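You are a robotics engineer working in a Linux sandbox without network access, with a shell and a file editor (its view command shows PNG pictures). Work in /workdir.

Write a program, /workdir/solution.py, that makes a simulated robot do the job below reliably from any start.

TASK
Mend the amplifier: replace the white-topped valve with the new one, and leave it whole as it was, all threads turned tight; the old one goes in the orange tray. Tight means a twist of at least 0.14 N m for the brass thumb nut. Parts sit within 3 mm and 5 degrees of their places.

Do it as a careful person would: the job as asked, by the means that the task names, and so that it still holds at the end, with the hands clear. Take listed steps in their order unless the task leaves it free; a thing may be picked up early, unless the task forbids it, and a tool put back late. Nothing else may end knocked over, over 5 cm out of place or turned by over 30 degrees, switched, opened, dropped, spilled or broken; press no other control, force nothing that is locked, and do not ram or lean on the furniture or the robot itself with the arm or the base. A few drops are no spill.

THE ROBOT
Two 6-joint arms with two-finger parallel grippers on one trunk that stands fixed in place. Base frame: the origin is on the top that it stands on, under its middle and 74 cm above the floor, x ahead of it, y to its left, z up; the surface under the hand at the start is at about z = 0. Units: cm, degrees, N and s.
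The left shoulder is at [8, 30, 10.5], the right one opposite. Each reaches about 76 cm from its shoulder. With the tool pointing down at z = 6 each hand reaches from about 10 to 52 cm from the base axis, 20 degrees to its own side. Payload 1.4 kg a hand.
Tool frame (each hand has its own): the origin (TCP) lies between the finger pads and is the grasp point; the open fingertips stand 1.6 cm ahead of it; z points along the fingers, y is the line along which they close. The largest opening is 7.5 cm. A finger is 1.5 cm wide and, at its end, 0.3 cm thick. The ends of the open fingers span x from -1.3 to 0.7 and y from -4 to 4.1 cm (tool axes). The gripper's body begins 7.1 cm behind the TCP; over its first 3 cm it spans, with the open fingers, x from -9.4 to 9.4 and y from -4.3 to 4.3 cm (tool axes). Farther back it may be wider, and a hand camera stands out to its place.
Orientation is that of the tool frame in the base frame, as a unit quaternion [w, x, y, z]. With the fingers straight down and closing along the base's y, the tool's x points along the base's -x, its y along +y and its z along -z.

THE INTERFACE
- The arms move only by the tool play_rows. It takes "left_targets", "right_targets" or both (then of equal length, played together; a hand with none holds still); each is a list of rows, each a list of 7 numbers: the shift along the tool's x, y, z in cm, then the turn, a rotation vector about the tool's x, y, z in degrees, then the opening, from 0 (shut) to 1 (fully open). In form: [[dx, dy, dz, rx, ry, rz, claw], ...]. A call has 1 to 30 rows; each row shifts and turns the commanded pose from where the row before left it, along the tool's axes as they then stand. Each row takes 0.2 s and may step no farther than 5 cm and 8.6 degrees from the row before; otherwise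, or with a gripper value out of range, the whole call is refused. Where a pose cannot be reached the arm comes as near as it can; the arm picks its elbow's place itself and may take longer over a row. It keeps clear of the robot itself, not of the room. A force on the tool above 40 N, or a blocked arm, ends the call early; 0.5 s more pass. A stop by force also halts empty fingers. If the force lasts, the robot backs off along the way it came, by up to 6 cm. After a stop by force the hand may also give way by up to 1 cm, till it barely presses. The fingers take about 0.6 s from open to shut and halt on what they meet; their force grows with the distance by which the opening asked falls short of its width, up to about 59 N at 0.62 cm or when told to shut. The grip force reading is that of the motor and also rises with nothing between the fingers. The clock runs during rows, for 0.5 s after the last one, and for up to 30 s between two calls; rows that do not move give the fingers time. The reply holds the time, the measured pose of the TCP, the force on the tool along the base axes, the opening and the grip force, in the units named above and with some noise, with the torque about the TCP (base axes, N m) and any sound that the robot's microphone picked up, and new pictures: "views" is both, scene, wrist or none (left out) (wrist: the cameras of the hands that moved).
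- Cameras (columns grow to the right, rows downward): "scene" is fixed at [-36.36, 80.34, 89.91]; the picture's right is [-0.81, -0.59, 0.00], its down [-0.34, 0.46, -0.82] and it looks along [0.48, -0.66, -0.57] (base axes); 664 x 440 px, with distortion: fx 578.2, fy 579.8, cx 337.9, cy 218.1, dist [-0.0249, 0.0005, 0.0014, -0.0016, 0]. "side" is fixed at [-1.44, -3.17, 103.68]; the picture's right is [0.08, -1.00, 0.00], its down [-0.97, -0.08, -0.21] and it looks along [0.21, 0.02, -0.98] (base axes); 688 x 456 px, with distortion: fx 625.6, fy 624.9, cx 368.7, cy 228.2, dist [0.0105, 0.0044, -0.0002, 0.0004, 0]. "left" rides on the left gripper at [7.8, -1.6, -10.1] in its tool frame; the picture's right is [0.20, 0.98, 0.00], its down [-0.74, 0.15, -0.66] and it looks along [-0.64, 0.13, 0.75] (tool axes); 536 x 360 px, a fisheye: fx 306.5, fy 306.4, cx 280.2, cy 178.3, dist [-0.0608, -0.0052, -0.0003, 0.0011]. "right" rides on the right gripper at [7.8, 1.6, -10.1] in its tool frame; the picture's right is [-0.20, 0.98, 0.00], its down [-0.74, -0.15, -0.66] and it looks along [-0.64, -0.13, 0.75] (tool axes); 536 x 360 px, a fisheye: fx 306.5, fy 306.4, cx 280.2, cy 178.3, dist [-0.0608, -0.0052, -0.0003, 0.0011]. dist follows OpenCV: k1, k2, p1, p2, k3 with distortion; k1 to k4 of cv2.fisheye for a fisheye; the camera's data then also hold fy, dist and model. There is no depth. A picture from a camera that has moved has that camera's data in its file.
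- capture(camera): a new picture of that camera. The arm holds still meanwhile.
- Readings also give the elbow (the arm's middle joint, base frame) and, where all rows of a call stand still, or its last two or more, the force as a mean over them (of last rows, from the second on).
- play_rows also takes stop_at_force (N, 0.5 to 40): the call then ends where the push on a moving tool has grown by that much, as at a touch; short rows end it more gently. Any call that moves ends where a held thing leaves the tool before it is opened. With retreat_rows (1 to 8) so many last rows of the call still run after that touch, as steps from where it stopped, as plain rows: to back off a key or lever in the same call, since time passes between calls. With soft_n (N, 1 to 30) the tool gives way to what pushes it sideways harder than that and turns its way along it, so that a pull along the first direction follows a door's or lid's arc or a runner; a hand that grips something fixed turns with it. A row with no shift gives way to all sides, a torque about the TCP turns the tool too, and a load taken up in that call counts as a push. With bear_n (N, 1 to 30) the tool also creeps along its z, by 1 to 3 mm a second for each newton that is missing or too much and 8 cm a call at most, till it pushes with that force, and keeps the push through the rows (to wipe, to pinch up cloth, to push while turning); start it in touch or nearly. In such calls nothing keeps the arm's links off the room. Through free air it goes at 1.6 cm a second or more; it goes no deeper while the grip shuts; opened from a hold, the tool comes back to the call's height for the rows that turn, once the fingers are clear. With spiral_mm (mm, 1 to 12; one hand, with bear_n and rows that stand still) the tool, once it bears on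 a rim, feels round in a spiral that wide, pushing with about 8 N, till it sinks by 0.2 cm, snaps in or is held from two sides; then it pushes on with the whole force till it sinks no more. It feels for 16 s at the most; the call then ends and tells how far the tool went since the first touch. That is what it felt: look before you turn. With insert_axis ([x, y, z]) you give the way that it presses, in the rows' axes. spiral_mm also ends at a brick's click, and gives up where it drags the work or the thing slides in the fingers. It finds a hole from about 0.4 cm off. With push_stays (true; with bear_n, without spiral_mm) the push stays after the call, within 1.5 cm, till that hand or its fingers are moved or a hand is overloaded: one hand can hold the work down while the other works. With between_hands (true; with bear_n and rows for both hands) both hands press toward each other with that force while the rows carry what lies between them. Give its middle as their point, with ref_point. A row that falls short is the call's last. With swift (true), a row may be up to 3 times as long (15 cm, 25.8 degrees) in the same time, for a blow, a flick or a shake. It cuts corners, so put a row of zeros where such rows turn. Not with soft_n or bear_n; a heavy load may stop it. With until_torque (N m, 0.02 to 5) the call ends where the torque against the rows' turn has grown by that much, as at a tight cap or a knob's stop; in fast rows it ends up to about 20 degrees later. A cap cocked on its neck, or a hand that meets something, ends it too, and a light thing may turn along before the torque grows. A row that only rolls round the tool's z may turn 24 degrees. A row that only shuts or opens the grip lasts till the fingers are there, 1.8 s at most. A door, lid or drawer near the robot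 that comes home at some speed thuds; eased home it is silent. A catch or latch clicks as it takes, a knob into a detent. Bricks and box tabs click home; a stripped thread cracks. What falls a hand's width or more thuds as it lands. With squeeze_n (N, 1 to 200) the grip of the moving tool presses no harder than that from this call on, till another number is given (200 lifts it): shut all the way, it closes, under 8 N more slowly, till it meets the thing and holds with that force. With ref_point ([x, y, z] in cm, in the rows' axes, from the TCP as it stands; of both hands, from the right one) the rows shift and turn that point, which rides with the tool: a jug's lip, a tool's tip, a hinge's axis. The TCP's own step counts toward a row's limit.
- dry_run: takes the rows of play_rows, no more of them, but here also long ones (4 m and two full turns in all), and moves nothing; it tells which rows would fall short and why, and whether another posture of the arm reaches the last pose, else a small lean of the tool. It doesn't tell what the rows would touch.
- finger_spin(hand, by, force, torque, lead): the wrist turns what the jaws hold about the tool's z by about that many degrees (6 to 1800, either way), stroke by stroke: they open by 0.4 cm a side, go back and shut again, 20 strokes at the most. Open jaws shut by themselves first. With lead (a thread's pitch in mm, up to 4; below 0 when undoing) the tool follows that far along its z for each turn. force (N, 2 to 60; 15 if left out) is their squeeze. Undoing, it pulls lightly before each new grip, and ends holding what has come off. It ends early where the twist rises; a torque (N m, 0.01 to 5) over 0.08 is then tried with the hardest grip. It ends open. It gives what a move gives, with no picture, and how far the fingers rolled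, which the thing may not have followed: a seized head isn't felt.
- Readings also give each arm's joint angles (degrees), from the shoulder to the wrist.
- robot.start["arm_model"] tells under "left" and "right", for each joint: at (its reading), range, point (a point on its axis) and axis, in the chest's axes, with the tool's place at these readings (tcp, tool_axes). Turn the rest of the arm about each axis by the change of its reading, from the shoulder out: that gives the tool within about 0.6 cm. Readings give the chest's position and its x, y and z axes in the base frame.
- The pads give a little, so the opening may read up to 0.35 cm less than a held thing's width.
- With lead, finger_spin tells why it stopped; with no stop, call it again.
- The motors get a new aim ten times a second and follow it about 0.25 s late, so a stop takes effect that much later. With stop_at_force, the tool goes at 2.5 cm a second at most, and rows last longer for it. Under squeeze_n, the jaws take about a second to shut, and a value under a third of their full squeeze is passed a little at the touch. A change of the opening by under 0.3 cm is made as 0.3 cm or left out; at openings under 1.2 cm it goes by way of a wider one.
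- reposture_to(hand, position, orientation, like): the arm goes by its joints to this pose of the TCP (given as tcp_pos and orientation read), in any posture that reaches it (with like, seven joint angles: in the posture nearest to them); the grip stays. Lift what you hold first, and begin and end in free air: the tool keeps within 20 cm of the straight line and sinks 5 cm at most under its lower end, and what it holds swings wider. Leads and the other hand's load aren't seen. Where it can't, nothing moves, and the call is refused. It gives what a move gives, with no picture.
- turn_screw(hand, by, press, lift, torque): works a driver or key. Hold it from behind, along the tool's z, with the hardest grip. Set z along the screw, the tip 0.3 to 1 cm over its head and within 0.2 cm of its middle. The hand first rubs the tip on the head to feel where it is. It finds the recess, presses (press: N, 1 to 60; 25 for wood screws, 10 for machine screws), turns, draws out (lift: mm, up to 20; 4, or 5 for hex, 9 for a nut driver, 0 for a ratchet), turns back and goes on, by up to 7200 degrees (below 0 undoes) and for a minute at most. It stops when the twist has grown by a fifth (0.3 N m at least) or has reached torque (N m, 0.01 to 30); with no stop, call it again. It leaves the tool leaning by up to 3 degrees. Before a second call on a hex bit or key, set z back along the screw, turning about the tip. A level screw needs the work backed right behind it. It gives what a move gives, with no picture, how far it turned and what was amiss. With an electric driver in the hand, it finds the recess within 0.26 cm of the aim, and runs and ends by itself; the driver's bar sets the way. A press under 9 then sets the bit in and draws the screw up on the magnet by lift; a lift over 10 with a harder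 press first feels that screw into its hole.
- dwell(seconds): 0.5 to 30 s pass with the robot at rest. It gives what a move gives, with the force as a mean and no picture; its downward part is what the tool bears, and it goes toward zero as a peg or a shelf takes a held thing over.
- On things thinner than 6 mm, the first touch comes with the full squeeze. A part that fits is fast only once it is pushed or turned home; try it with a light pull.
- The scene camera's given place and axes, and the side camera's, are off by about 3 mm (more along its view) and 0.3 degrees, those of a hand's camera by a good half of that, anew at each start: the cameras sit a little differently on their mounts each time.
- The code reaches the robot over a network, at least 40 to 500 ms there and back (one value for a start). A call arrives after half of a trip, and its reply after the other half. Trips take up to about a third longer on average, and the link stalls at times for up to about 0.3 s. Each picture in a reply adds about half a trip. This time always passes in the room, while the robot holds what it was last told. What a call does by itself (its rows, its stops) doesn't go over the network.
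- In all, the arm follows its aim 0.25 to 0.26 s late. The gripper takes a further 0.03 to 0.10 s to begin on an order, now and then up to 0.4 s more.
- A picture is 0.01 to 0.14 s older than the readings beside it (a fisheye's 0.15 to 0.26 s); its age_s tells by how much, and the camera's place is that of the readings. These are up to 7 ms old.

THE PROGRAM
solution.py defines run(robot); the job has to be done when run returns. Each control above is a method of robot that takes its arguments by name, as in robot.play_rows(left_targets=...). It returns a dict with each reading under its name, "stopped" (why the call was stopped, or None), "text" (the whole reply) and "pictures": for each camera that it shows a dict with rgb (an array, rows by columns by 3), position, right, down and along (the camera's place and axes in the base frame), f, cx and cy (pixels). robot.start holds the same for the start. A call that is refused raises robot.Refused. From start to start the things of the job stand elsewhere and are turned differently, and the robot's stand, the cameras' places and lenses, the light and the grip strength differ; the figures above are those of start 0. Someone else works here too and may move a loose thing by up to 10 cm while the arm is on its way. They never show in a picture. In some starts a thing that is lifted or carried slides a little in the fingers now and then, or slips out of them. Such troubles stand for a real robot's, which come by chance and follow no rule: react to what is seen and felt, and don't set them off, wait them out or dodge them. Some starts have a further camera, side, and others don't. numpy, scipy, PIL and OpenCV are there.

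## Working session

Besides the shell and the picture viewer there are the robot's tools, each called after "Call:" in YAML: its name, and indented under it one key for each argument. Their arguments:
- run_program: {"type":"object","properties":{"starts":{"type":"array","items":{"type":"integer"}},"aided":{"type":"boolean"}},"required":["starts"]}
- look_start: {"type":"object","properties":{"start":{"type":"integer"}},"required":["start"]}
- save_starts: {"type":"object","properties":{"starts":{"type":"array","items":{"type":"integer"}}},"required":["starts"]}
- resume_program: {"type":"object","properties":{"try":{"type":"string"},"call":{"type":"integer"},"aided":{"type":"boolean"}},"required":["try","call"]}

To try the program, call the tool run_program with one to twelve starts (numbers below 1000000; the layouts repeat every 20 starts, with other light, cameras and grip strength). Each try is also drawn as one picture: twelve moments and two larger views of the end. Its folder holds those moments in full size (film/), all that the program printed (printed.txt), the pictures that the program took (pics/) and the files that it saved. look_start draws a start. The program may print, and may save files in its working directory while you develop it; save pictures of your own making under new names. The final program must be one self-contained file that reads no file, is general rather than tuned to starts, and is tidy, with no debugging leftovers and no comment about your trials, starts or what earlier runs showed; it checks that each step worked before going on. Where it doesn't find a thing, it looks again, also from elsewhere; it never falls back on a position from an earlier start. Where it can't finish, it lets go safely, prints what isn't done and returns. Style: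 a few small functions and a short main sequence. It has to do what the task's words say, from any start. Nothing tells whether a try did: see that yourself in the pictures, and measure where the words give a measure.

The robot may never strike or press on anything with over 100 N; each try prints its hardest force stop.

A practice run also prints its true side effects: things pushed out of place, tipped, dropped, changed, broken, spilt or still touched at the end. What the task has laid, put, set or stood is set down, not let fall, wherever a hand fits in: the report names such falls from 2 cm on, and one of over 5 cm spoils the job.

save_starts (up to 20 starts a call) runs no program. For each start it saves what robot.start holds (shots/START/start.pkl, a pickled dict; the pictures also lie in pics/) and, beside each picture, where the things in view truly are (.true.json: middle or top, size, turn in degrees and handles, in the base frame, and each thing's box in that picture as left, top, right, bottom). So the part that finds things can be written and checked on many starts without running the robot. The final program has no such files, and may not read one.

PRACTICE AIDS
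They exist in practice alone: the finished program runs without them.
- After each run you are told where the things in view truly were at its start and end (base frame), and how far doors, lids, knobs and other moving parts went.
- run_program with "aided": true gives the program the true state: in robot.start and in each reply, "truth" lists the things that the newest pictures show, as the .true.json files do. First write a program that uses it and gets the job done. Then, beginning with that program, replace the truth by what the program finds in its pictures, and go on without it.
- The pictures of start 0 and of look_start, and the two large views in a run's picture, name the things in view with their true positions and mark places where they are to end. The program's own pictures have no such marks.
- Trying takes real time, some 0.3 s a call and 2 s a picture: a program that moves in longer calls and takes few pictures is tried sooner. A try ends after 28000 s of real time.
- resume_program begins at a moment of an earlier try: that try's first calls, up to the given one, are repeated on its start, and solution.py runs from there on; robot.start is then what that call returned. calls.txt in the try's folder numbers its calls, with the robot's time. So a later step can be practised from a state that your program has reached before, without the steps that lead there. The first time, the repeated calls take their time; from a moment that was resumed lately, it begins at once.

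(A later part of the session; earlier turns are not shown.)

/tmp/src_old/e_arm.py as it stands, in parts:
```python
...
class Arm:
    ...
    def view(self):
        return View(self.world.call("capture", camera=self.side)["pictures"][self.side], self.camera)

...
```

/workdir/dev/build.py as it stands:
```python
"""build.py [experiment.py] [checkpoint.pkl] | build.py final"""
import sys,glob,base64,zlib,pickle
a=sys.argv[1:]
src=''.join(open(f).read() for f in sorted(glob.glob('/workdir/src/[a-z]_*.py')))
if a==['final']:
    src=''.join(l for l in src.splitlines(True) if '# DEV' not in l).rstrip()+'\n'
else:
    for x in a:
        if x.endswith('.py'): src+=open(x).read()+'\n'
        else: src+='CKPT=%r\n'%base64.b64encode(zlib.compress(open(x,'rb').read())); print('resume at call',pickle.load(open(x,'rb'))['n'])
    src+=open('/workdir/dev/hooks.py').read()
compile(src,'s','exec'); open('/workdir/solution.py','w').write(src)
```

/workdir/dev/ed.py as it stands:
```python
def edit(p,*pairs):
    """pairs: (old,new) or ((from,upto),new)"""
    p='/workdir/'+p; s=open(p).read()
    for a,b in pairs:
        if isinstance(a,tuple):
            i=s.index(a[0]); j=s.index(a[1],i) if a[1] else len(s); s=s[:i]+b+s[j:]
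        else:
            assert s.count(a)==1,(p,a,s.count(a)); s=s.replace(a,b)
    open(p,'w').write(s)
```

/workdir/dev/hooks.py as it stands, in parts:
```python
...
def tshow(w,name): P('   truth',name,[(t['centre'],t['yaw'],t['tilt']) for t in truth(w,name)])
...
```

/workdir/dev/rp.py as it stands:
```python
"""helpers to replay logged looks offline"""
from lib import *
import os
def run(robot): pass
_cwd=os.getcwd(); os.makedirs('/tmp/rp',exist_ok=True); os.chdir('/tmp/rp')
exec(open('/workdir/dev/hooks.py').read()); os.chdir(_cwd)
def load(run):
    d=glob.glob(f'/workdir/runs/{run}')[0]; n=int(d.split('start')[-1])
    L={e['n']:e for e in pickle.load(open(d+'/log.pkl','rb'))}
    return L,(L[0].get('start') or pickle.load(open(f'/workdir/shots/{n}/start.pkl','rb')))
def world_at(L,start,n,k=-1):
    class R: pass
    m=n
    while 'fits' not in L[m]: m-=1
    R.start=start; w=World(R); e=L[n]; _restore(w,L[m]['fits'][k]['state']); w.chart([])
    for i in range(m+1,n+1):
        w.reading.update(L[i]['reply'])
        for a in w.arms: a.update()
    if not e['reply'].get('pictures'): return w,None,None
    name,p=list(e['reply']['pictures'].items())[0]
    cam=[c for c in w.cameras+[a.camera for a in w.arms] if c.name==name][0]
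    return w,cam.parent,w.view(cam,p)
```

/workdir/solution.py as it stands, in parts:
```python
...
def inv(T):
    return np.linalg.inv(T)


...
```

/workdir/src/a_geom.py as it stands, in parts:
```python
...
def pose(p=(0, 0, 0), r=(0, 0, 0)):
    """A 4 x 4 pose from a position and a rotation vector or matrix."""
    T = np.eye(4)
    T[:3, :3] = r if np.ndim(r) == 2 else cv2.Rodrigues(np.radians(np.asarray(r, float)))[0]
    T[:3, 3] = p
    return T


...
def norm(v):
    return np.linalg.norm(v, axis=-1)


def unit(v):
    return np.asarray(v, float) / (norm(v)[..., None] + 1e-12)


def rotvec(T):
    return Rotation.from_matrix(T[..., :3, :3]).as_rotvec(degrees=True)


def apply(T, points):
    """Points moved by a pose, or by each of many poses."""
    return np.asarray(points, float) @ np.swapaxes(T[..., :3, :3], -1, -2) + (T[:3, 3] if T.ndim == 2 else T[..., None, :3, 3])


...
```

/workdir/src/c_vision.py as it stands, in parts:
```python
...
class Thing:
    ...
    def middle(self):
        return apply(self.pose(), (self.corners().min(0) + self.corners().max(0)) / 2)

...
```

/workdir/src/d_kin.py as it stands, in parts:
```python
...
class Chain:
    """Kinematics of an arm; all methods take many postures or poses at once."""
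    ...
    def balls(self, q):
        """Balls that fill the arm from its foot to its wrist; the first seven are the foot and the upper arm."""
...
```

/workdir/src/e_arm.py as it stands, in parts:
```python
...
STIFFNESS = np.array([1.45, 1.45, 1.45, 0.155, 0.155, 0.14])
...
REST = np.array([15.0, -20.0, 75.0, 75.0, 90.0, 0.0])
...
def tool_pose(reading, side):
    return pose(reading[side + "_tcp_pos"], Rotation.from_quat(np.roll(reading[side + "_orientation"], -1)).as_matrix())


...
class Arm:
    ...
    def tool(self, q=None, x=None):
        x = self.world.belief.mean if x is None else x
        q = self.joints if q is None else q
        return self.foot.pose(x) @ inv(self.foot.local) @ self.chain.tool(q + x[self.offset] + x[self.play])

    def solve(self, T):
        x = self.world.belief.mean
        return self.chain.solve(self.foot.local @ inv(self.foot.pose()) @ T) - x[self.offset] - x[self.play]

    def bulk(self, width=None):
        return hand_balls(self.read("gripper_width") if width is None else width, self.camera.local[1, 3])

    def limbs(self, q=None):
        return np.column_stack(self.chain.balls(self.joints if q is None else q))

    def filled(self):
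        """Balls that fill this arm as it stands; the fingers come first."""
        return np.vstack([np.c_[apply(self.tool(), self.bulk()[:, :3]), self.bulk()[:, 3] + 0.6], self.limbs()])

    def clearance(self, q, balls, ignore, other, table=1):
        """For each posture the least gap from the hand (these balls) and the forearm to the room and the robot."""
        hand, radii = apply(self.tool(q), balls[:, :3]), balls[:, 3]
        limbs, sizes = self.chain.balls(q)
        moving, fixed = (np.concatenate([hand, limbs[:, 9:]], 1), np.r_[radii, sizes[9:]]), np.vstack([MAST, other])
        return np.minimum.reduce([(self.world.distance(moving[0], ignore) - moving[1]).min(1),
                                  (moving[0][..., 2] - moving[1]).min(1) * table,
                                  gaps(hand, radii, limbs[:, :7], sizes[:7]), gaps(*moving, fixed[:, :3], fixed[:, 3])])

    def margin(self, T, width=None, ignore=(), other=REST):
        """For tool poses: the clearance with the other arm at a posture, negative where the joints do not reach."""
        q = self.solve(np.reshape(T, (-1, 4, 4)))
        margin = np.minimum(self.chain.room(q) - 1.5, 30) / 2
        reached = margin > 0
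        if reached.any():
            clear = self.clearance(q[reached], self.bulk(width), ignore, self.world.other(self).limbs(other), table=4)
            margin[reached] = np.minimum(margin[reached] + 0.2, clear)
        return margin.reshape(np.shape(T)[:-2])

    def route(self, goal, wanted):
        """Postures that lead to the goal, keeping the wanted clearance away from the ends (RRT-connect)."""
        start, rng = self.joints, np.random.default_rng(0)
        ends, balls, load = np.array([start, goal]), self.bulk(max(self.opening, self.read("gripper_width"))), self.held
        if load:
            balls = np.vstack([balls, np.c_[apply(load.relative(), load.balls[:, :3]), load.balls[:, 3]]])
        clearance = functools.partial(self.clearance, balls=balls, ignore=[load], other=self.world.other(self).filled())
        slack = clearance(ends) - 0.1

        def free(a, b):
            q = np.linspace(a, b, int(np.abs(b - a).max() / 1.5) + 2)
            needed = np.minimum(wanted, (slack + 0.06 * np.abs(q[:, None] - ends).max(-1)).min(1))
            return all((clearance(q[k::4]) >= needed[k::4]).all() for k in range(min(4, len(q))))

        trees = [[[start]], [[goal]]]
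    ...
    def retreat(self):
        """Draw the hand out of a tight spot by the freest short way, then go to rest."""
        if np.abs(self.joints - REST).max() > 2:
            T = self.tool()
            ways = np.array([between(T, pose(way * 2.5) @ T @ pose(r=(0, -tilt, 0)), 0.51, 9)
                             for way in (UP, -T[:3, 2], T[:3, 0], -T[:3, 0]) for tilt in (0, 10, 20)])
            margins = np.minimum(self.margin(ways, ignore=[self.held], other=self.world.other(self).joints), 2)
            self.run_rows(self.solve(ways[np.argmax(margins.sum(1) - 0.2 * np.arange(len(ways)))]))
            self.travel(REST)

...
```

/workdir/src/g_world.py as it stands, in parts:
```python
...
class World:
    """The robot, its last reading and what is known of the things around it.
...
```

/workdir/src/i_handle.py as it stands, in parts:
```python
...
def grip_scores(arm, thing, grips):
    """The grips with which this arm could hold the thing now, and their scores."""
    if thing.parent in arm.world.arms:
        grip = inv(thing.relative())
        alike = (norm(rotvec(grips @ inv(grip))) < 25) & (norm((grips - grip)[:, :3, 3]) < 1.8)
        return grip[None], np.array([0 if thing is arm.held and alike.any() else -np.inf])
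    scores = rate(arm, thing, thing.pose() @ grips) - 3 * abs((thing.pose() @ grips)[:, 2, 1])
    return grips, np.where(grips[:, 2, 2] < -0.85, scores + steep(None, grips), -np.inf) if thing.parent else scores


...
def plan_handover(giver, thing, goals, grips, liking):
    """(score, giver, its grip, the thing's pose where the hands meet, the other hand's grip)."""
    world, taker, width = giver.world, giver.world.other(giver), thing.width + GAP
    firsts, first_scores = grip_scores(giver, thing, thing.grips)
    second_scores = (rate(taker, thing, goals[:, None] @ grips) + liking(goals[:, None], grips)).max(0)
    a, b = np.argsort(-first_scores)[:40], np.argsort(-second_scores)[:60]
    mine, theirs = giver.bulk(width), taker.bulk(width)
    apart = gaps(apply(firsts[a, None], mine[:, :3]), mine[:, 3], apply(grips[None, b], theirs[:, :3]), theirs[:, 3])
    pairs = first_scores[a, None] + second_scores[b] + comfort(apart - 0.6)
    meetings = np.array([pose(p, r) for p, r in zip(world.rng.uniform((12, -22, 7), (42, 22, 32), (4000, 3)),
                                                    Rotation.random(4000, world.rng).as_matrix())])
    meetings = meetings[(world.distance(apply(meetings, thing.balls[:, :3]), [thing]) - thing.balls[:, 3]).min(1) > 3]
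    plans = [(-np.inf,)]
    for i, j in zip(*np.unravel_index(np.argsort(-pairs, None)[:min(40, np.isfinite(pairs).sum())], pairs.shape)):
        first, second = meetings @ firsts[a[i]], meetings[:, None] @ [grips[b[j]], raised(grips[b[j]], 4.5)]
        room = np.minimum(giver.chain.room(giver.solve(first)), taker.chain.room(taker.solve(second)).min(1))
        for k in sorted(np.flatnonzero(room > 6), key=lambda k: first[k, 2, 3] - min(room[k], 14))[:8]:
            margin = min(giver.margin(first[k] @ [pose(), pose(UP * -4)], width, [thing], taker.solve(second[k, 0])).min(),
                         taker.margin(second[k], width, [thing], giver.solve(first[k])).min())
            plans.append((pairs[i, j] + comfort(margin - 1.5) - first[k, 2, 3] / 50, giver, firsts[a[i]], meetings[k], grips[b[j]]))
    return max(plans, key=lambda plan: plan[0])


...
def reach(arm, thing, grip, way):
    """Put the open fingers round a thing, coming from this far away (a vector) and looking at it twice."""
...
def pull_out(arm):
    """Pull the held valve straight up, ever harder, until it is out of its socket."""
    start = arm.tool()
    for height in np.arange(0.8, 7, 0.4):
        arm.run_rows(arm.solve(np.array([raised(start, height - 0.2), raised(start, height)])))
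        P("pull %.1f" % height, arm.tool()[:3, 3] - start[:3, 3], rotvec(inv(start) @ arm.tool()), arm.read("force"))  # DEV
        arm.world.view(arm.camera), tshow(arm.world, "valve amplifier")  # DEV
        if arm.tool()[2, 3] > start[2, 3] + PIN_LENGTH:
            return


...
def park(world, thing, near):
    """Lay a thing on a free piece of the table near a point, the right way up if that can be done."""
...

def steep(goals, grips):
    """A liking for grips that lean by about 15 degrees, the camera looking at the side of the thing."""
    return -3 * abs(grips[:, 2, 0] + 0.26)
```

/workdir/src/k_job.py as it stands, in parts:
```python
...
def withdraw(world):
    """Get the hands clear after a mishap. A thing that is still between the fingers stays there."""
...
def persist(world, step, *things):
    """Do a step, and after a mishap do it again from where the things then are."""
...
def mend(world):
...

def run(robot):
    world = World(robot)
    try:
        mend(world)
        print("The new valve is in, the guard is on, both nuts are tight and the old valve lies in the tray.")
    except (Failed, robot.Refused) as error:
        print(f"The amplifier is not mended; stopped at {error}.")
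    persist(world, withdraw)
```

```bash
cd /workdir/dev; cat > /tmp/a.py <<'E'
import sys; sys.path.insert(0,'/workdir/dev')
from rp import *
for run,a,b in (('016_start2',366,401),('016_start13',302,320)):
    L,st=load(run); w,_,_=world_at(L,st,a+2); arm=w.arms[0]; cmd=tool_pose(st,'left')
    A=w.amplifier.pose(); foot=apply(A,(0,0,4.7))
    for n in range(1,b):
        e=L[n]
        if e['control']=='play_rows' and 'left_targets' in e['args']:
            for r in e['args']['left_targets']: cmd=cmd@pose(r[:3],r[3:6])
            if n>=a:
                q=arm.chain.solve(tool_pose(e['reply'],'left')); qc=arm.chain.solve(cmd); T=arm.tool(q)
                D=arm.tool(q+np.eye(6)*.01)@inv(T); J=np.c_[(apply(D,[foot])[:,0]-foot)/100,np.radians(rotvec(D))]/np.radians(.01)
                W=np.linalg.solve(J,STIFFNESS*(qc-q-arm.bias))
                print(n,qc-q,'F',W[:3]@A[:3,:3],'M',W[3:]@A[:3,:3],e['reply']['left_force'])
E
python3 /tmp/a.py
```

```text
366 [ 0.57  0.76 -0.47  0.36 -0.26  0.48] F [11.5  -0.15  3.41] M [-0.17  3.86  0.18] [-1.0, -2.8, 1.6]
367 [ 0.49  0.76 -0.49  0.38 -0.29  0.41] F [11.56  0.19  3.52] M [-0.25  3.89  0.17] [-0.7, 0.3, 1.7]
368 [ 0.48  0.54 -2.09  2.22 -0.32  0.31] F [20.05  0.91 13.51] M [-0.68  7.5   0.27] [-0.7, 4.6, -6.7]
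370 [ 0.6  -0.23 -2.14  2.28 -0.2   0.32] F [16.4  -0.03 14.09] M [-0.41  6.4   0.27] [-1.1, 5.7, -9.0]
372 [ 0.47 -0.62 -2.93  2.6   0.27  0.59] F [18.99  0.47 18.82] M [-0.58  7.61  0.37] [-1.6, 6.2, -15.0]
374 [ 0.66 -1.45 -2.61  2.24  0.67  0.6 ] F [12.88 -0.92 17.03] M [-0.07  5.48  0.32] [-0.2, -2.6, -10.0]
376 [ 0.59 -1.55 -3.22  2.65  0.56  0.48] F [16.13 -0.35 20.73] M [-0.32  6.79  0.36] [0.0, 1.9, -14.8]
378 [ 0.58 -1.53 -4.06  3.34  0.62  0.03] F [21.5   0.33 25.89] M [-0.56  8.91  0.34] [-1.6, 2.9, -17.3]
380 [ 0.57 -2.31 -3.65  2.77  0.57 -0.02] F [15.07 -0.22 23.48] M [-0.34  6.58  0.27] [0.6, 2.4, -18.5]
382 [ 0.57 -2.73 -3.91  2.91  0.71  0.01] F [14.64 -0.24 25.13] M [-0.29  6.52  0.25] [-3.8, 7.6, -21.4]
384 [ 0.5  -2.79 -4.59  3.42  0.55 -0.07] F [18.72  0.3  29.33] M [-0.59  8.11  0.31] [-0.5, 2.4, -21.3]
386 [ 0.32 -3.16 -4.74  3.33  0.82  0.13] F [17.93  1.02 30.31] M [-0.68  7.86  0.27] [-0.2, -0.4, -21.5]
388 [ 0.55 -3.73 -4.6   2.71  0.83  0.48] F [14.28 -0.5  29.18] M [-0.29  6.46  0.33] [-0.7, 4.1, -24.2]
390 [ 0.38 -3.84 -5.08  2.85  0.87  0.55] F [16.95  0.45 32.16] M [-0.54  7.47  0.33] [-0.3, 0.7, -22.6]
392 [ 0.62 -3.78 -5.78  3.13  0.93  0.75] F [22.2  -0.24 36.55] M [-0.49  9.4   0.46] [0.1, 1.8, -25.1]
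394 [ 0.58 -4.1  -5.83  2.62  1.05  1.  ] F [21.06 -0.27 36.68] M [-0.44  8.93  0.47] [0.1, 6.4, -29.0]
396 [ 0.47 -4.33 -5.98  2.3   0.96  0.99] F [21.08  0.21 37.59] M [-0.57  8.89  0.45] [0.2, 2.7, -27.0]
398 [ 0.42 -4.37 -6.48  2.31  1.11  1.27] F [24.5   0.69 40.8 ] M [-0.7  10.15  0.49] [0.0, 2.4, -27.6]
400 [ 0.47 -0.36 -0.87 -0.97  1.26  0.88] F [ 7.81 -0.56  5.89] M [0.16 2.91 0.29] [0.1, -0.3, -2.7]
302 [-0.74 -1.77  2.11 -1.59 -0.38 -0.55] F [-13.12  -4.93  -6.61] M [ 1.6  -4.5   0.21] [2.5, -5.5, 1.7]
303 [-0.64 -1.44  1.59 -0.97 -0.12 -0.45] F [-6.83 -2.55 -2.8 ] M [ 0.82 -2.29  0.13] [2.2, -4.9, 1.3]
304 [-0.69 -1.45 -0.13  0.49 -0.19 -0.5 ] F [7.04 4.04 8.98] M [-1.35  2.71 -0.17] [-5.5, 6.8, -9.3]
306 [-0.64 -1.57 -1.07  1.39 -0.39 -0.72] F [14.09  7.26 15.48] M [-2.44  5.28 -0.37] [-4.4, 4.2, -10.7]
308 [-0.33 -2.07 -1.06  1.46 -0.1  -0.79] F [11.93  5.01 15.37] M [-1.76  4.55 -0.31] [-5.0, 4.3, -12.1]
310 [-0.19 -2.66 -0.61  1.01  0.34 -0.24] F [ 5.33  1.17 12.01] M [-0.53  2.25 -0.08] [-8.0, 10.4, -16.8]
312 [-0.28 -3.1  -0.63  1.06  0.59 -0.07] F [ 3.    0.37 11.96] M [-0.24  1.5  -0.01] [-4.3, 5.8, -16.2]
314 [-0.47 -3.41 -0.95  1.23  0.51 -0.18] F [ 3.87  1.57 14.1 ] M [-0.57  1.85 -0.06] [-7.4, 8.3, -17.0]
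316 [-0.29 -3.69 -1.18  1.44  0.4  -0.26] F [ 4.73  1.3  15.68] M [-0.56  2.14 -0.08] [-4.0, 5.6, -16.6]
318 [-0.61 -1.54  1.27 -0.37  0.   -0.38] F [-5.13 -1.91 -1.33] M [ 0.65 -1.78  0.1 ] [-5.1, 6.5, -7.1]
```

```bash
cd /workdir/dev; cat > /tmp/a.py <<'E'
import sys; sys.path.insert(0,'/workdir/dev')
from rp import *
for run,a,b in (('016_start2',366,401),('016_start13',302,320)):
    L,st=load(run); ch=Chain(st,'left'); cmd=tool_pose(st,'left'); X=[];Y=[]
    for n in range(1,b):
        e=L[n]
        if e['control']=='play_rows' and 'left_targets' in e['args']:
            for r in e['args']['left_targets']: cmd=cmd@pose(r[:3],r[3:6])
            r=e['reply']; T=tool_pose(r,'left'); q=ch.solve(T); qc=ch.solve(cmd); p=T[:3,3]
            D=ch.tool(q+np.eye(6)*.01)@inv(T); J=np.c_[(apply(D,[p])[:,0]-p)/100,np.radians(rotvec(D))]/np.radians(.01)
            tau=-J@np.r_[r['left_force'],r['left_moment']]; X.append(qc-q);Y.append(tau)
            if n>=a and n%4==2: print(n,qc-q,tau,r['left_force'],r['left_moment'],cmd[:3,3]-p)
    X,Y=np.array(X),np.array(Y); print(q)
    for j in range(6):
        c=np.polyfit(X[:,j],Y[:,j],1); print(j,c,np.std(np.polyval(c,X[:,j])-Y[:,j]).round(2),end=' | ')
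    print()
E
python3 /tmp/a.py
```

```text
366 [ 0.57  0.76 -0.47  0.36 -0.26  0.48] [-0.52  0.45  1.07  0.65  0.14 -0.24] [-1.0, -2.8, 1.6] [-0.01, -0.03, 0.11] [-0.43 -0.19 -0.23]
370 [ 0.6  -0.23 -2.14  2.28 -0.2   0.32] [ 0.09 -2.69 -3.98 -1.67 -0.05  0.07] [-1.1, 5.7, -9.0] [-0.22, -0.07, 0.01] [-0.45 -0.05  1.07]
374 [ 0.66 -1.45 -2.61  2.24  0.67  0.6 ] [-0.23 -3.23 -2.29  0.22  0.05 -0.14] [-0.2, -2.6, -10.0] [-0.19, -0.07, 0.08] [-0.24 -0.12  2.04]
378 [ 0.58 -1.53 -4.06  3.34  0.62  0.03] [-0.25 -5.59 -5.9  -1.53  0.05 -0.1 ] [-1.6, 2.9, -17.3] [-0.15, -0.07, 0.1] [-0.15 -0.18  2.75]
382 [ 0.57 -2.73 -3.91  2.91  0.71  0.01] [-0.59 -6.87 -8.25 -2.86  0.22 -0.19] [-3.8, 7.6, -21.4] [-0.16, -0.02, 0.16] [-0.11 -0.16  3.41]
386 [ 0.32 -3.16 -4.74  3.33  0.82  0.13] [-0.09 -7.14 -6.2  -0.78  0.03 -0.02] [-0.2, -0.4, -21.5] [-0.05, 0.0, 0.02] [ 0.07 -0.18  4.06]
390 [ 0.38 -3.84 -5.08  2.85  0.87  0.55] [-0.14 -7.41 -6.6  -0.91  0.11  0.07] [-0.3, 0.7, -22.6] [-0.09, 0.07, -0.09] [ 0.06 -0.39  4.65]
394 [ 0.58 -4.1  -5.83  2.62  1.05  1.  ] [ 0.46 -9.33 -9.58 -2.33 -0.    0.24] [0.1, 6.4, -29.0] [-0.05, 0.22, -0.12] [ 0.02 -0.67  5.18]
398 [ 0.42 -4.37 -6.48  2.31  1.11  1.27] [ 0.02 -9.05 -8.26 -1.34  0.23  0.17] [0.0, 2.4, -27.6] [0.05, 0.32, -0.18] [ 0.18 -0.89  5.66]
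[77.06  5.42 93.64 58.49 92.68 12.71]
0 [ 0.33 -0.11] 0.32 | 1 [1.73 0.15] 1.26 | 2 [1.57 0.58] 1.09 | 3 [-0.39  0.45] 0.97 | 4 [ 0.13 -0.02] 0.13 | 5 [-0.01  0.04] 0.16 | 
302 [-0.74 -1.77  2.11 -1.59 -0.38 -0.55] [-0.36  0.49  1.76  1.43  0.15  0.03] [2.5, -5.5, 1.7] [0.07, 0.01, 0.02] [0.26 0.42 0.23]
306 [-0.64 -1.57 -1.07  1.39 -0.39 -0.72] [-0.48 -3.81 -4.13 -1.55  0.06 -0.16] [-4.4, 4.2, -10.7] [-0.15, -0.13, 0.07] [0.19 0.4  1.51]
310 [-0.19 -2.66 -0.61  1.01  0.34 -0.24] [-0.29 -5.92 -7.2  -3.29 -0.05 -0.26] [-8.0, 10.4, -16.8] [-0.25, -0.15, 0.1] [0.01 0.42 2.02]
314 [-0.47 -3.41 -0.95  1.23  0.51 -0.18] [-0.63 -6.06 -6.71 -2.74  0.14 -0.19] [-7.4, 8.3, -17.0] [-0.27, -0.09, 0.02] [0.19 0.58 2.68]
318 [-0.61 -1.54  1.27 -0.37  0.   -0.38] [-0.31 -2.2  -3.4  -2.09  0.09 -0.1 ] [-5.1, 6.5, -7.1] [-0.13, -0.03, -0.04] [0.15 0.57 0.43]
[ 55.03  24.69  66.87  71.77  81.   -20.48]
0 [0.31 0.04] 0.35 | 1 [0.75 0.7 ] 1.21 | 2 [ 1.58 -1.16] 1.59 | 3 [-0.35  0.46] 1.21 | 4 [ 0.07 -0.02] 0.17 | 5 [-0.06  0.01] 0.18 | 
```

```bash
cd /workdir/dev; cat > /tmp/e.py <<'E'
import sys; sys.path.insert(0,'/workdir/dev')
from ed import edit
edit('src/e_arm.py',(("    def filled(self):","    def clearance"),'''    def filled(self, q=None):
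        """Balls that fill this arm and its hand; the fingers come first."""
        return np.vstack([np.c_[apply(self.tool(q), self.bulk()[:, :3]), self.bulk()[:, 3] + 0.6], self.limbs(q)])

'''),
("ignore=(), other=REST):","ignore=(), other=None):"),
('''the clearance with the other arm at a posture, negative where the joints do not reach."""
''','''the clearance, negative out of reach. The other arm is at rest, or else fills the given balls."""
        other = self.world.other(self).filled(REST) if other is None else other
'''),
("self.world.other(self).limbs(other), table=4)","other, table=4)"),
("other=self.world.other(self).joints)","other=self.world.other(self).filled())"))
edit('src/i_handle.py',("taker.solve(second[k, 0])).min()","taker.limbs(taker.solve(second[k, 0]))).min()"),("giver.solve(first[k])).min())","giver.limbs(giver.solve(first[k]))).min())"),
("np.where(grips[:, 2, 2] < -0.85, scores + steep(None, grips), -np.inf) if thing.parent else scores","scores + steep(None, grips) if thing.parent else scores"),
('''        arm.world.view(arm.camera), tshow(arm.world, "valve amplifier")  # DEV
''',""),
(("def steep(",None),'''def steep(goals, grips):
    """A liking for grips with the wrist right above the thing, so that pulling and pushing do not bend it."""
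    off = norm(grips[:, 2, :3] - unit([-0.22, 0, -1]))
    return np.where(off < 0.33, -20 * off ** 2, -np.inf)


'''))
edit('src/k_job.py',(("def run(robot):",None),'''def stand_back(world):
    """Lay down whatever is still in a hand and draw both hands back."""
    for arm in world.arms:
        if arm.held:
            park(world, arm.held, arm.held.middle())
    withdraw(world)


def run(robot):
    world = World(robot)
    try:
        mend(world)
        print("The new valve is in, the guard is on, both nuts are tight and the old valve lies in the tray.")
    except (Failed, robot.Refused) as error:
        print(f"The amplifier is not mended; stopped at {error}.")
    with contextlib.suppress(Failed):
        persist(world, stand_back)
'''))
E
python3 /tmp/e.py; python3 build.py; cat fakeall.sh; timeout 550 bash fakeall.sh 0 2 11 13 2>&1 | cut -c1-200
```

```text
cd /workdir/dev; export OMP_NUM_THREADS=1 OPENBLAS_NUM_THREADS=1
echo ${@:-$(seq 0 19)} | tr ' ' '\n' | xargs -P2 -I{} sh -c 'echo "{}: $(timeout 280 python3 fake.py {} 1 2>&1 | grep -v withdraw | cut -c1-90 | tail -4 | sed "s/The new valve is in.*/OK/" | tr "\n" " ")"'
2: OK ===== stand_back 0 t 541.9 call 350  sim 547 cpu 10 calls 352 
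0: OK ===== stand_back 0 t 543.8 call 347  sim 549 cpu 12 calls 349 
13: OK ===== stand_back 0 t 533.0 call 347  sim 537 cpu 12 calls 349 
11: OK ===== stand_back 0 t 535.2 call 345  sim 541 cpu 15 calls 347 
```

Call:
run_program:
  starts: [0,2,11,13,5,8]
  aided: true

```text
start 0: the program ran to its end; ended at 1352 s after 739 calls; force stops 0; side effects: none; picture: runs/017_start0/film.png
truly, at the start (base frame, cm): valve amplifier middle [23.2, -0.9, 8.0], turned -94.0 degrees; valve guard middle [20.0, -0.7, 14.1], turned -94.0 degrees; valve middle [20.4, 4.3, 8.8], turned -94.0 degrees; valve middle [19.4, -23.1, 1.5], turned -98.0 degrees; valve middle [19.6, -5.7, 8.8], turned -94.0 degrees; brass thumb nut middle [20.7, 9.0, 15.5], turned -94.0 degrees; brass thumb nut middle [19.2, -10.3, 15.5], turned -94.0 degrees; white-topped valve middle [20.0, -0.7, 8.8], turned -94.0 degrees; orange tray top [32.7, 20.0, 0.4], turned -90.0 degrees; microphone grille middle [32.7, 37.0, 2.4], turned -90.0 degrees; valve holder middle [31.7, -22.0, 1.7], turned 90.0 degrees; orange tray middle [32.7, 20.0, 1.4], turned -90.0 degrees; blue microphone sleeve middle [32.7, 45.0, 3.3], turned -90.0 degrees; orange rubber damper middle [24.7, 38.0, 0.4], turned -90.0 degrees; yellow foam liner middle [24.7, 45.0, 1.5], turned -90.0 degrees; microphone capsule middle [17.7, 38.0, 1.1], turned -90.0 degrees
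truly, at the end (base frame, cm): valve amplifier middle [23.1, -0.9, 8.0], turned -95.0 degrees; valve guard middle [19.9, -0.7, 14.1], turned -95.0 degrees; valve middle [20.4, 4.3, 8.8], turned -95.0 degrees; valve middle [20.0, -0.7, 8.8], turned -94.0 degrees; valve middle [19.5, -5.7, 8.8], turned -95.0 degrees; brass thumb nut middle [20.7, 9.0, 15.6], turned 105.0 degrees; brass thumb nut middle [19.2, -10.3, 15.6], turned -52.0 degrees; white-topped valve middle [33.9, 20.1, 1.9], turned 92.0 degrees; orange tray top [32.7, 20.0, 0.4], turned -90.0 degrees; orange tray middle [32.7, 20.0, 1.4], turned -90.0 degrees; valve holder middle [31.7, -22.0, 1.7], turned 90.0 degrees; microphone grille middle [32.7, 37.0, 2.4], turned -90.0 degrees; orange rubber damper middle [24.7, 38.0, 0.4], turned -90.0 degrees; blue microphone sleeve middle [32.7, 45.0, 3.3], turned -90.0 degrees; microphone capsule middle [17.7, 38.0, 1.1], turned -90.0 degrees; valve amplifier volume knob middle [14.7, -9.1, 2.7], turned to 0.0 degrees (shut -135.0, open 135.0)
truly, parts that move: valve amplifier volume knob turns from -135 (shut) to 135 (open) degrees: 0 at the start, 0 to 0 on the way, 0 at the end
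#337 the new valve is not where it was
The new valve is in, the guard is on, both nuts are tight and the old valve lies in the tray.

start 2: the program ran to its end; ended at 911 s after 585 calls; force stops 0; side effects: none; picture: runs/017_start2/film.png
truly, at the start (base frame, cm): valve amplifier middle [17.2, -5.6, 8.0], turned -83.0 degrees; valve guard middle [14.1, -6.0, 14.1], turned -83.0 degrees; valve middle [13.4, -1.1, 8.8], turned -83.0 degrees; valve middle [36.3, -20.0, 1.5], turned -23.0 degrees; valve middle [14.7, -11.0, 8.8], turned -83.0 degrees; brass thumb nut middle [12.9, 3.6, 15.5], turned -83.0 degrees; brass thumb nut middle [15.2, -15.7, 15.5], turned -83.0 degrees; white-topped valve middle [14.1, -6.0, 8.8], turned -83.0 degrees; orange tray top [30.6, 15.8, 0.4], turned -148.0 degrees; microphone grille middle [32.7, 42.0, 2.4], turned -90.0 degrees; valve holder middle [31.7, -17.0, 1.7], turned 90.0 degrees; orange tray middle [30.6, 15.8, 1.4], turned -148.0 degrees; orange rubber damper middle [24.7, 43.0, 0.4], turned -90.0 degrees; blue microphone sleeve middle [32.7, 50.0, 3.3], turned -90.0 degrees; yellow foam liner middle [24.7, 50.0, 1.5], turned -90.0 degrees; amplifier leaflet middle [53.0, -3.8, 13.3], turned -90.0 degrees
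truly, at the end (base frame, cm): valve amplifier middle [17.2, -5.6, 8.0], turned -83.0 degrees; valve guard middle [7.5, 12.4, 0.7], turned 177.0 degrees; valve middle [13.4, -1.1, 8.8], turned -83.0 degrees; valve middle [14.1, -6.1, 8.8], turned -83.0 degrees; valve middle [14.7, -11.0, 8.8], turned -83.0 degrees; brass thumb nut middle [23.9, 27.1, 0.8], turned 157.0 degrees; brass thumb nut middle [32.0, -30.8, 0.8], turned -84.0 degrees; white-topped valve middle [30.4, 14.5, 1.9], turned 8.0 degrees; orange tray top [30.6, 15.8, 0.4], turned -148.0 degrees; valve holder middle [31.7, -17.0, 1.7], turned 90.0 degrees; orange tray middle [30.6, 15.8, 1.4], turned -148.0 degrees; microphone grille middle [32.7, 42.0, 2.4], turned -90.0 degrees; valve amplifier volume knob middle [10.6, -15.3, 2.7], turned to -0.0 degrees (shut -135.0, open 135.0); amplifier leaflet middle [53.0, -3.8, 13.3], turned -90.0 degrees; orange rubber damper middle [24.7, 43.0, 0.4], turned -90.0 degrees; microphone capsule middle [17.7, 43.0, 1.1], turned -90.0 degrees
truly, parts that move: valve amplifier volume knob turns from -135 (shut) to 135 (open) degrees: 0 at the start, 0 to 0 on the way, -0 at the end
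#446 the new valve does not sit in its place
#493 the new valve does not sit in its place
#546 the new valve does not sit in its place
#558 the new valve is not where it was
#569 the new valve is not where it was
#581 the new valve is not where it was
The amplifier is not mended; stopped at plug in: the new valve is not where it was.

start 11: the program ran to its end; ended at 1463 s after 800 calls; force stops 0; side effects: none; picture: runs/017_start11/film.png
truly, at the start (base frame, cm): valve amplifier middle [26.6, 5.9, 8.0], turned -142.0 degrees; valve guard middle [24.6, 8.4, 14.1], turned -142.0 degrees; valve middle [28.5, 11.5, 8.8], turned -142.0 degrees; valve middle [27.5, -16.4, 1.5], turned -156.0 degrees; valve middle [20.6, 5.3, 8.8], turned -142.0 degrees; brass thumb nut middle [32.2, 14.4, 15.5], turned -142.0 degrees; brass thumb nut middle [16.9, 2.4, 15.5], turned -142.0 degrees; white-topped valve middle [24.6, 8.4, 8.8], turned -142.0 degrees; orange tray top [37.7, 30.0, 0.4], turned -90.0 degrees; orange tray middle [37.7, 30.0, 1.4], turned -90.0 degrees; microphone grille middle [37.7, 47.0, 2.4], turned -90.0 degrees; valve holder middle [36.7, -12.0, 1.7], turned 90.0 degrees; orange rubber damper middle [29.7, 48.0, 0.4], turned -90.0 degrees; blue microphone sleeve middle [37.7, 55.0, 3.3], turned -90.0 degrees; microphone capsule middle [22.7, 48.0, 1.1], turned -90.0 degrees; yellow foam liner middle [29.7, 55.0, 1.5], turned -90.0 degrees
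truly, at the end (base frame, cm): valve amplifier middle [26.5, 5.9, 8.0], turned -142.0 degrees; valve guard middle [24.6, 8.5, 14.1], turned 38.0 degrees; valve middle [28.5, 11.5, 8.8], turned -142.0 degrees; valve middle [24.6, 8.4, 8.8], turned -141.0 degrees; valve middle [20.6, 5.3, 8.8], turned -142.0 degrees; brass thumb nut middle [32.2, 14.4, 15.7], turned 121.0 degrees; brass thumb nut middle [15.8, 4.2, 15.7], turned 20.0 degrees; white-topped valve middle [38.4, 31.0, 1.9], turned 112.0 degrees; orange tray top [37.7, 30.0, 0.4], turned -90.0 degrees; orange tray middle [37.7, 30.0, 1.4], turned -90.0 degrees; valve holder middle [36.7, -12.0, 1.7], turned 90.0 degrees; valve amplifier volume knob middle [14.8, 6.5, 2.7], turned to 0.0 degrees (shut -135.0, open 135.0); microphone grille middle [37.7, 47.0, 2.4], turned -90.0 degrees; orange rubber damper middle [29.7, 48.0, 0.4], turned -90.0 degrees; microphone capsule middle [22.7, 48.0, 1.1], turned -90.0 degrees; amplifier leaflet middle [56.0, -0.1, 13.3], turned -87.0 degrees
truly, parts that move: valve amplifier volume knob turns from -135 (shut) to 135 (open) degrees: 0 at the start, 0 to 0 on the way, 0 at the end
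#441 the right arm was stopped
#460 the right arm was stopped
#479 the right arm was stopped
#497 the right arm was stopped
#751 the thumb nut is not where it was
#760 the thumb nut is not where it was
#769 the thumb nut is not where it was
#778 the thumb nut is not where it was
#787 the thumb nut is not where it was
#796 the thumb nut is not where it was
The amplifier is not mended; stopped at put nut on: the thumb nut is not where it was.

start 13: the program ran to its end; ended at 1307 s after 621 calls; force stops 0; side effects: none; picture: runs/017_start13/film.png
truly, at the start (base frame, cm): valve amplifier middle [31.5, -3.6, 8.0], turned -79.0 degrees; valve guard middle [28.3, -4.2, 14.1], turned -79.0 degrees; valve middle [27.4, 0.7, 8.8], turned -79.0 degrees; valve middle [46.7, -7.9, 1.5], turned 26.0 degrees; valve middle [29.3, -9.1, 8.8], turned -79.0 degrees; brass thumb nut middle [26.5, 5.3, 15.5], turned -79.0 degrees; brass thumb nut middle [30.2, -13.7, 15.5], turned -79.0 degrees; white-topped valve middle [28.3, -4.2, 8.8], turned -79.0 degrees; orange tray top [42.7, 20.0, 0.4], turned -90.0 degrees; microphone grille middle [42.7, 37.0, 2.4], turned -90.0 degrees; valve holder middle [41.7, -22.0, 1.7], turned 90.0 degrees; orange tray middle [42.7, 20.0, 1.4], turned -90.0 degrees; orange rubber damper middle [34.7, 38.0, 0.4], turned -90.0 degrees; blue microphone sleeve middle [42.7, 45.0, 3.3], turned -90.0 degrees; microphone capsule middle [27.7, 38.0, 1.1], turned -90.0 degrees; yellow foam liner middle [34.7, 45.0, 1.5], turned -90.0 degrees
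truly, at the end (base frame, cm): valve amplifier middle [31.5, -3.6, 8.0], turned -79.0 degrees; valve guard middle [13.4, 2.7, 0.7], turned -68.0 degrees; valve middle [27.4, 0.7, 8.8], turned -79.0 degrees; valve middle [46.7, -7.9, 1.5], turned 26.0 degrees; valve middle [29.3, -9.1, 8.8], turned -79.0 degrees; brass thumb nut middle [22.3, 16.6, 0.8], turned 41.0 degrees; brass thumb nut middle [28.3, -24.5, 0.8], turned -143.0 degrees; white-topped valve middle [43.6, 20.1, 1.9], turned 177.0 degrees; orange tray top [42.7, 20.0, 0.4], turned -90.0 degrees; valve amplifier volume knob middle [25.6, -13.7, 2.7], turned to -0.0 degrees (shut -135.0, open 135.0); valve holder middle [41.7, -22.0, 1.7], turned 90.0 degrees; orange tray middle [42.7, 20.0, 1.4], turned -90.0 degrees; microphone capsule middle [27.7, 38.0, 1.1], turned -90.0 degrees; microphone grille middle [42.7, 37.0, 2.4], turned -90.0 degrees; orange rubber damper middle [34.7, 38.0, 0.4], turned -90.0 degrees; yellow foam liner middle [34.7, 45.0, 1.5], turned -90.0 degrees
truly, parts that move: valve amplifier volume knob turns from -135 (shut) to 135 (open) degrees: 0 at the start, 0 to 0 on the way, -0 at the end
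#321 the valve did not stay where it was put
#380 the valve is nowhere to be seen
#441 the valve is nowhere to be seen
#499 the valve is nowhere to be seen
#558 the valve is nowhere to be seen
#617 the valve is nowhere to be seen
The amplifier is not mended; stopped at put in tray: the valve is nowhere to be seen.

start 5: the program ran to its end; ended at 1193 s after 605 calls; force stops 0; side effects: none; picture: runs/017_start5/film.png
truly, at the start (base frame, cm): valve amplifier middle [26.0, -6.0, 8.0], turned -84.0 degrees; valve guard middle [22.8, -6.3, 14.1], turned -84.0 degrees; valve middle [22.3, -1.3, 8.8], turned -84.0 degrees; valve middle [41.1, -15.7, 1.5], turned -179.0 degrees; valve middle [23.3, -11.3, 8.8], turned -84.0 degrees; brass thumb nut middle [21.9, 3.4, 15.5], turned -84.0 degrees; brass thumb nut middle [23.8, -15.9, 15.5], turned -84.0 degrees; white-topped valve middle [22.8, -6.3, 8.8], turned -84.0 degrees; orange tray top [42.7, 10.0, 0.4], turned -90.0 degrees; microphone grille middle [42.7, 27.0, 2.4], turned -90.0 degrees; blue microphone sleeve middle [42.7, 35.0, 3.3], turned -90.0 degrees; valve holder middle [41.7, -32.0, 1.7], turned 90.0 degrees; yellow foam liner middle [34.7, 35.0, 1.5], turned -90.0 degrees; orange rubber damper middle [34.7, 28.0, 0.4], turned -90.0 degrees; microphone capsule middle [27.7, 28.0, 1.1], turned -90.0 degrees; stand stem middle [27.7, 35.0, 2.4], turned -90.0 degrees
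truly, at the end (base frame, cm): valve amplifier middle [26.0, -6.0, 8.0], turned -84.0 degrees; valve guard middle [26.6, -39.2, 0.7], turned 142.0 degrees; valve middle [41.1, -15.7, 1.5], turned -179.0 degrees; valve middle [23.3, -11.3, 8.8], turned -84.0 degrees; brass thumb nut middle [21.9, 16.2, 0.8], turned -6.0 degrees; brass thumb nut middle [26.8, -26.9, 0.8], turned 98.0 degrees; white-topped valve middle [43.6, 9.9, 1.9], turned -159.0 degrees; orange tray top [42.7, 10.0, 0.4], turned -90.0 degrees; microphone capsule middle [27.7, 28.0, 1.1], turned -90.0 degrees; valve amplifier volume knob middle [19.2, -15.5, 2.7], turned to 0.0 degrees (shut -135.0, open 135.0); microphone grille middle [42.7, 27.0, 2.4], turned -90.0 degrees; orange rubber damper middle [34.7, 28.0, 0.4], turned -90.0 degrees; yellow foam liner middle [34.7, 35.0, 1.5], turned -90.0 degrees; stand stem middle [27.7, 35.0, 2.4], turned -90.0 degrees; valve holder middle [41.7, -32.0, 1.7], turned 90.0 degrees; blue microphone sleeve middle [42.7, 35.0, 3.3], turned -90.0 degrees
truly, parts that move: valve amplifier volume knob turns from -135 (shut) to 135 (open) degrees: 0 at the start, 0 to 0 on the way, 0 at the end
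#325 the valve did not stay where it was put
#380 the valve is nowhere to be seen
#433 the valve is nowhere to be seen
#489 the valve is nowhere to be seen
#545 the valve is nowhere to be seen
#601 the valve is nowhere to be seen
The amplifier is not mended; stopped at put in tray: the valve is nowhere to be seen.

start 8: the program ran to its end; ended at 1311 s after 684 calls; force stops 0; side effects: none; picture: runs/017_start8/film.png
truly, at the start (base frame, cm): valve amplifier middle [15.3, -2.4, 8.0], turned -85.0 degrees; valve guard middle [12.2, -2.7, 14.1], turned -85.0 degrees; valve middle [11.7, 2.3, 8.8], turned -85.0 degrees; valve middle [24.1, -28.4, 1.5], turned 39.0 degrees; valve middle [12.6, -7.6, 8.8], turned -85.0 degrees; brass thumb nut middle [11.3, 7.0, 15.5], turned -85.0 degrees; brass thumb nut middle [13.0, -12.3, 15.5], turned -85.0 degrees; white-topped valve middle [12.2, -2.7, 8.8], turned -85.0 degrees; orange tray top [32.3, -0.2, 0.4], turned 23.0 degrees; microphone grille middle [32.7, 37.0, 2.4], turned -90.0 degrees; valve holder middle [31.7, -22.0, 1.7], turned 90.0 degrees; blue microphone sleeve middle [32.7, 45.0, 3.3], turned -90.0 degrees; orange rubber damper middle [24.7, 38.0, 0.4], turned -90.0 degrees; yellow foam liner middle [24.7, 45.0, 1.5], turned -90.0 degrees; amplifier leaflet middle [51.8, -8.2, 13.3], turned -89.0 degrees; microphone capsule middle [17.7, 38.0, 1.1], turned -90.0 degrees
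truly, at the end (base frame, cm): valve amplifier middle [15.3, -2.4, 8.0], turned -85.0 degrees; valve guard middle [42.5, 23.5, 0.7], turned 0.0 degrees; valve middle [11.7, 2.3, 8.8], turned -85.0 degrees; valve middle [24.1, -28.4, 1.5], turned 39.0 degrees; valve middle [12.6, -7.6, 8.8], turned -85.0 degrees; brass thumb nut middle [18.6, 17.6, 0.8], turned -48.0 degrees; brass thumb nut middle [35.6, -32.7, 0.8], turned -86.0 degrees; white-topped valve middle [33.4, -1.1, 1.9], turned -178.0 degrees; orange tray top [32.3, -0.2, 0.4], turned 23.0 degrees; valve holder middle [31.7, -22.0, 1.7], turned 90.0 degrees; microphone grille middle [32.7, 37.0, 2.4], turned -90.0 degrees; orange rubber damper middle [24.7, 38.0, 0.4], turned -90.0 degrees; amplifier leaflet middle [51.8, -8.2, 13.3], turned -89.0 degrees; blue microphone sleeve middle [32.7, 45.0, 3.3], turned -90.0 degrees; microphone capsule middle [17.7, 38.0, 1.1], turned -90.0 degrees; yellow foam liner middle [24.7, 45.0, 1.5], turned -90.0 degrees
truly, parts that move: valve amplifier volume knob turns from -135 (shut) to 135 (open) degrees: 0 at the start, 0 to 0 on the way, -0 at the end
#360 the valve did not stay where it was put
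#423 the valve is nowhere to be seen
#487 the valve is nowhere to be seen
#555 the valve is nowhere to be seen
#619 the valve is nowhere to be seen
#680 the valve is nowhere to be seen
The amplifier is not mended; stopped at put in tray: the valve is nowhere to be seen.
```

```bash
cd /workdir; cat > dev/lg.sh <<'E'
# lg.sh run from-pattern [n] : log without looks
grep -v " look \|^roll" /workdir/runs/$1/log.txt | sed -n "/$2/,\$p" | head -${3:-60} | cut -c1-${4:-170} | sed 's/  */ /g'
E
bash dev/lg.sh 017_start0 put_in_tray 140
```

```text
===== put_in_tray 0 t 609.2 call 303
direct valve -2.91 right [0.13 0.48 8.19] tilt 18 [37.75 20.62 1.15] lean 62
pull 0.8 [0.05 0. 0.03] [0.04 0.16 0.06] [ -3.5 -4.7 -10.3]
pull 1.2 [-0.02 0.07 0.06] [-0.25 0.52 -0.06] [ -1.4 -2.6 -11.3]
pull 1.6 [0.05 0.04 0.2 ] [-0.07 0.9 0.14] [ -2.1 -3.2 -13. ]
 #318 play_rows 632.7 ['heard: pop']
pull 2.0 [0.1 0.14 1.49] [-0.1 0.72 0.14] [ 1. 2.1 -3.2]
direct valve -2.29 right [0.12 0.38 8.02] tilt 17 [37.75 20.62 1.15] lean 62
recognise valve [0.51]
===== plug_in 0 t 651.8 call 329
direct new valve -inf left [ 0.26 -0.26 8.25] tilt 10 [20.18 -0.29 4. ] lean 0
handover -4.351917796654378 ('right', 'tilt 105 cam -1.0', array([31.45, 11.94, 20.64]), array([-0.19, 0.87, 0.45]), 'tilt 16 yaw -0')
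MISHAP the new valve is not where it was [('plug_in', 1548), ('bring', 1304), ('pick', 1265), ('reach', 1231), ('confirm', 981)]
===== plug_in 1 t 671.2 call 337
candidates amplifier [(0.47, 23.5, -0.5, 270), (0.39, 24.0, -1.0, 90), (0.38, 43.5, -45.0, 160), (0.38, 32.0, -2.0, 80)]
recognise amplifier [0.61]
candidates new valve [(0.43, 19.5, -22.5, 350), (0.28, -5.0, -42.5, 0), (0.28, 18.0, 42.5, 90)]
recognise new valve [0.43]
recognise new valve [0.0]
recognise new valve [0.13]
candidates new valve [(0.41, 19.5, -23.0, 350), (0.28, 18.0, 42.5, 90)]
recognise new valve [0.55]
direct new valve -inf left [ 0.26 -0.26 8.25] tilt 10 [20.17 -0.3 4. ] lean 0
handover -4.451145035535222 ('right', 'tilt 90 cam -1.0', array([33.7 , 4.23, 15.87]), array([-0.77, 0.36, 0.54]), 'tilt 10 yaw -15')
direct new valve -inf left [-0. 1.01 2.72] tilt 91 [20.17 -0.3 4. ] lean 0
handover -3.636058580929695 ('right', 'tilt 91 cam -1.0', array([19.97, 13.44, 14.36]), array([-0.34, 0.53, 0.78]), 'tilt 22 yaw -0')
direct new valve -1.78 left [ 0.49 -0.01 8.22] tilt 22 [20.17 -0.3 4. ] lean 0
 misfit [ 0.1 -0.12 -0.06] [-0.13 -0.26 -0.25] [-2. 2.8 -2.8]
 misfit [-0.01 -0.01 -0.06] [ 0.03 -0.06 -0.08] [ 1.2 -3.5 0.6]
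 misfit [0. 0.01 1.09] [0.46 0.19 0.03] [ 0.9 -2.8 5.3]
 lowered new valve 0 [1.09]
 misfit [0.02 0.01 0.6 ] [ 0.58 0.16 -0.07] [ 0.8 -2.8 11.1]
 misfit [0.02 0.01 0.58] [ 0.54 0.16 -0.03] [ 0. 1.8 10.3]
 misfit [0.02 0.01 0.5 ] [ 0.49 0.15 -0.02] [ 1. 1.4 14.9]
 misfit [0.03 0.01 0.44] [ 0.56 0.12 -0.14] [ 2.2 -1.6 18.8]
 #419 play_rows 827.5 ['heard: snap']
 misfit [0.03 0.01 0.03] [-0. 0.22 -0.18] [ 1.1 0.5 20.8]
 misfit [-0.02 0.02 0.04] [0.43 0.71 0.13] [-3. 7.3 -6. ]
===== put_guard_on 0 t 833.9 call 425
direct guard -1.77 left [-0.45 -0. 0.49] tilt 15 [20.2 -0.29 14.8 ] lean 0
direct guard -0.36 left [-0.35 0. 0.38] tilt 15 [20.2 -0.29 14.8 ] lean 0
 misfit [-0.13 0.11 -0.07] [ 0.01 -0.38 0.26] [-0.1 0.5 -3.4]
 misfit [-0.02 -0.01 -0.01] [-0.02 0.09 0.01] [-1.1 4.1 -4.1]
 misfit [-0.06 -0.04 0.67] [-0.15 0.36 0.01] [ 1.6 -3.7 1. ]
 lowered guard 0 [0.73 0.6 ]
 misfit [ 0.06 0.02 -0. ] [ 0.17 -0.14 0.06] [-1.7 5. -4.6]
===== put_nut_on 0 t 885.2 call 459
direct thumb nut -2.34 left [0.35 0. 1.91] tilt 9 [20.93 9.38 15.4 ] lean 0
direct thumb nut -0.81 left [0.35 0. 1.98] tilt 10 [20.93 9.38 15.4 ] lean 0
 misfit [ 0.05 0.04 -0. ] [-0.12 -0.25 -0.34] [ 2.5 -3.1 3.9]
 misfit [-0.05 -0.06 0.03] [-0.19 0.05 -0.33] [ 1.4 -2.8 2.3]
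 lowered thumb nut 0 [0.03]
stroke left 22 h 0.63 t 927.6
stroke left 22 h 0.59 t 940.7
stroke left 22 h 0.54 t 953.4
stroke left 22 h 0.49 t 966.6
stroke left 22 h 0.44 t 980.1
stroke left 24 h 0.39 t 993.1
stroke left 24 h 0.34 t 1007.0
stroke left 24 h 0.28 t 1020.6
stroke left 32 h 0.22 t 1034.2
stroke left 32 h 0.14 t 1051.5
 twist -0.01 [0.24 0.32 0.09]
 twist 0.04 [0.28 0.44 0.13]
 twist 0.02 [0.19 0.56 0.1 ]
 twist 0.05 [0.27 0.51 0.09]
stroke left 32 h 0.06 t 1072.3
 twist -0.05 [-0.18 0.11 0.07]
 twist 0.01 [0.19 0.42 0.11]
 twist 0.06 [0.23 0.39 0.09]
 twist 0.03 [0.33 0.33 0.1 ]
stroke left 32 h -0.01 t 1093.8
 twist 0.06 [0.13 0.34 0.09]
 twist -0.01 [0.22 0.32 0. ]
 twist 0.04 [0.18 0.54 0.11]
 twist 0.08 [0.16 0.52 0.13]
 twist 0.14 [0.21 0.63 0.1 ]
 twist 0.17 [0.25 0.62 0.11]
 twist 0.10 [0.29 0.57 0.12]
 twist 0.15 [0.26 0.54 0.09]
 twist 0.16 [0.3 0.66 0.14]
 twist 0.18 [0.35 0.57 0.11]
 twist 0.19 [0.47 0.46 0.15]
 twist 0.20 [0.41 0.4 0.14]
 twist 0.18 [0.41 0.36 0.16]
 twist 0.24 [0.43 0.31 0.17]
stroke left 32 h 0.00 t 1112.7
===== put_nut_on 0 t 1115.9 call 588
direct thumb nut -2.36 right [ 0.41 -0.11 1.88] tilt 13 [19.29 -9.96 15.4 ] lean 0
direct thumb nut -0.85 right [ 0.42 -0.13 1.84] tilt 13 [19.29 -9.96 15.4 ] lean 0
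 misfit [ 0.01 -0.04 0. ] [ 0.02 -0.31 0.48] [-0.2 -1.7 -2.5]
 misfit [-0.13 0.09 -0.09] [ 0.08 -0.25 0.39] [1.2 4.3 3.2]
 lowered thumb nut 0 [-0.09]
stroke right 16 h 0.61 t 1161.3
stroke right 16 h 0.57 t 1172.2
stroke right 16 h 0.54 t 1184.5
stroke right 17 h 0.50 t 1195.2
stroke right 17 h 0.49 t 1206.5
stroke right 17 h 0.43 t 1217.7
stroke right 17 h 0.41 t 1228.8
stroke right 17 h 0.37 t 1240.0
stroke right 17 h 0.32 t 1251.2
stroke right 17 h 0.29 t 1262.3
stroke right 19 h 0.26 t 1273.7
stroke right 19 h 0.21 t 1285.3
stroke right 19 h 0.18 t 1297.8
stroke right 19 h 0.13 t 1309.8
 twist 0.00 [0.12 0.03 0.08]
 twist 0.07 [ 0.13 -0.03 0.11]
 twist 0.07 [ 0.13 -0.02 0.08]
 twist 0.04 [ 0.11 -0.06 0.11]
stroke right 17 h 0.09 t 1325.7
 twist -0.02 [0. 0.35 0.05]
 twist 0.05 [0.1 0.04 0.13]
 twist 0.10 [-0.12 0.4 0.07]
 twist 0.10 [-0.21 0.4 0.1 ]
 twist 0.11 [-0.12 0.45 0.07]
 twist 0.18 [-0.24 0.45 0.11]
 twist 0.14 [-0.24 0.5 0.07]
 twist 0.16 [-0.22 0.52 0.06]
 twist 0.17 [-0.18 0.63 0.07]
 twist 0.20 [-0.28 0.42 0.02]
 twist 0.21 [-0.07 0.4 0.07]
 twist 0.28 [-0.13 0.33 0.01]
stroke right 17 h 0.11 t 1342.4
===== stand_back 0 t 1346.1 call 735
```

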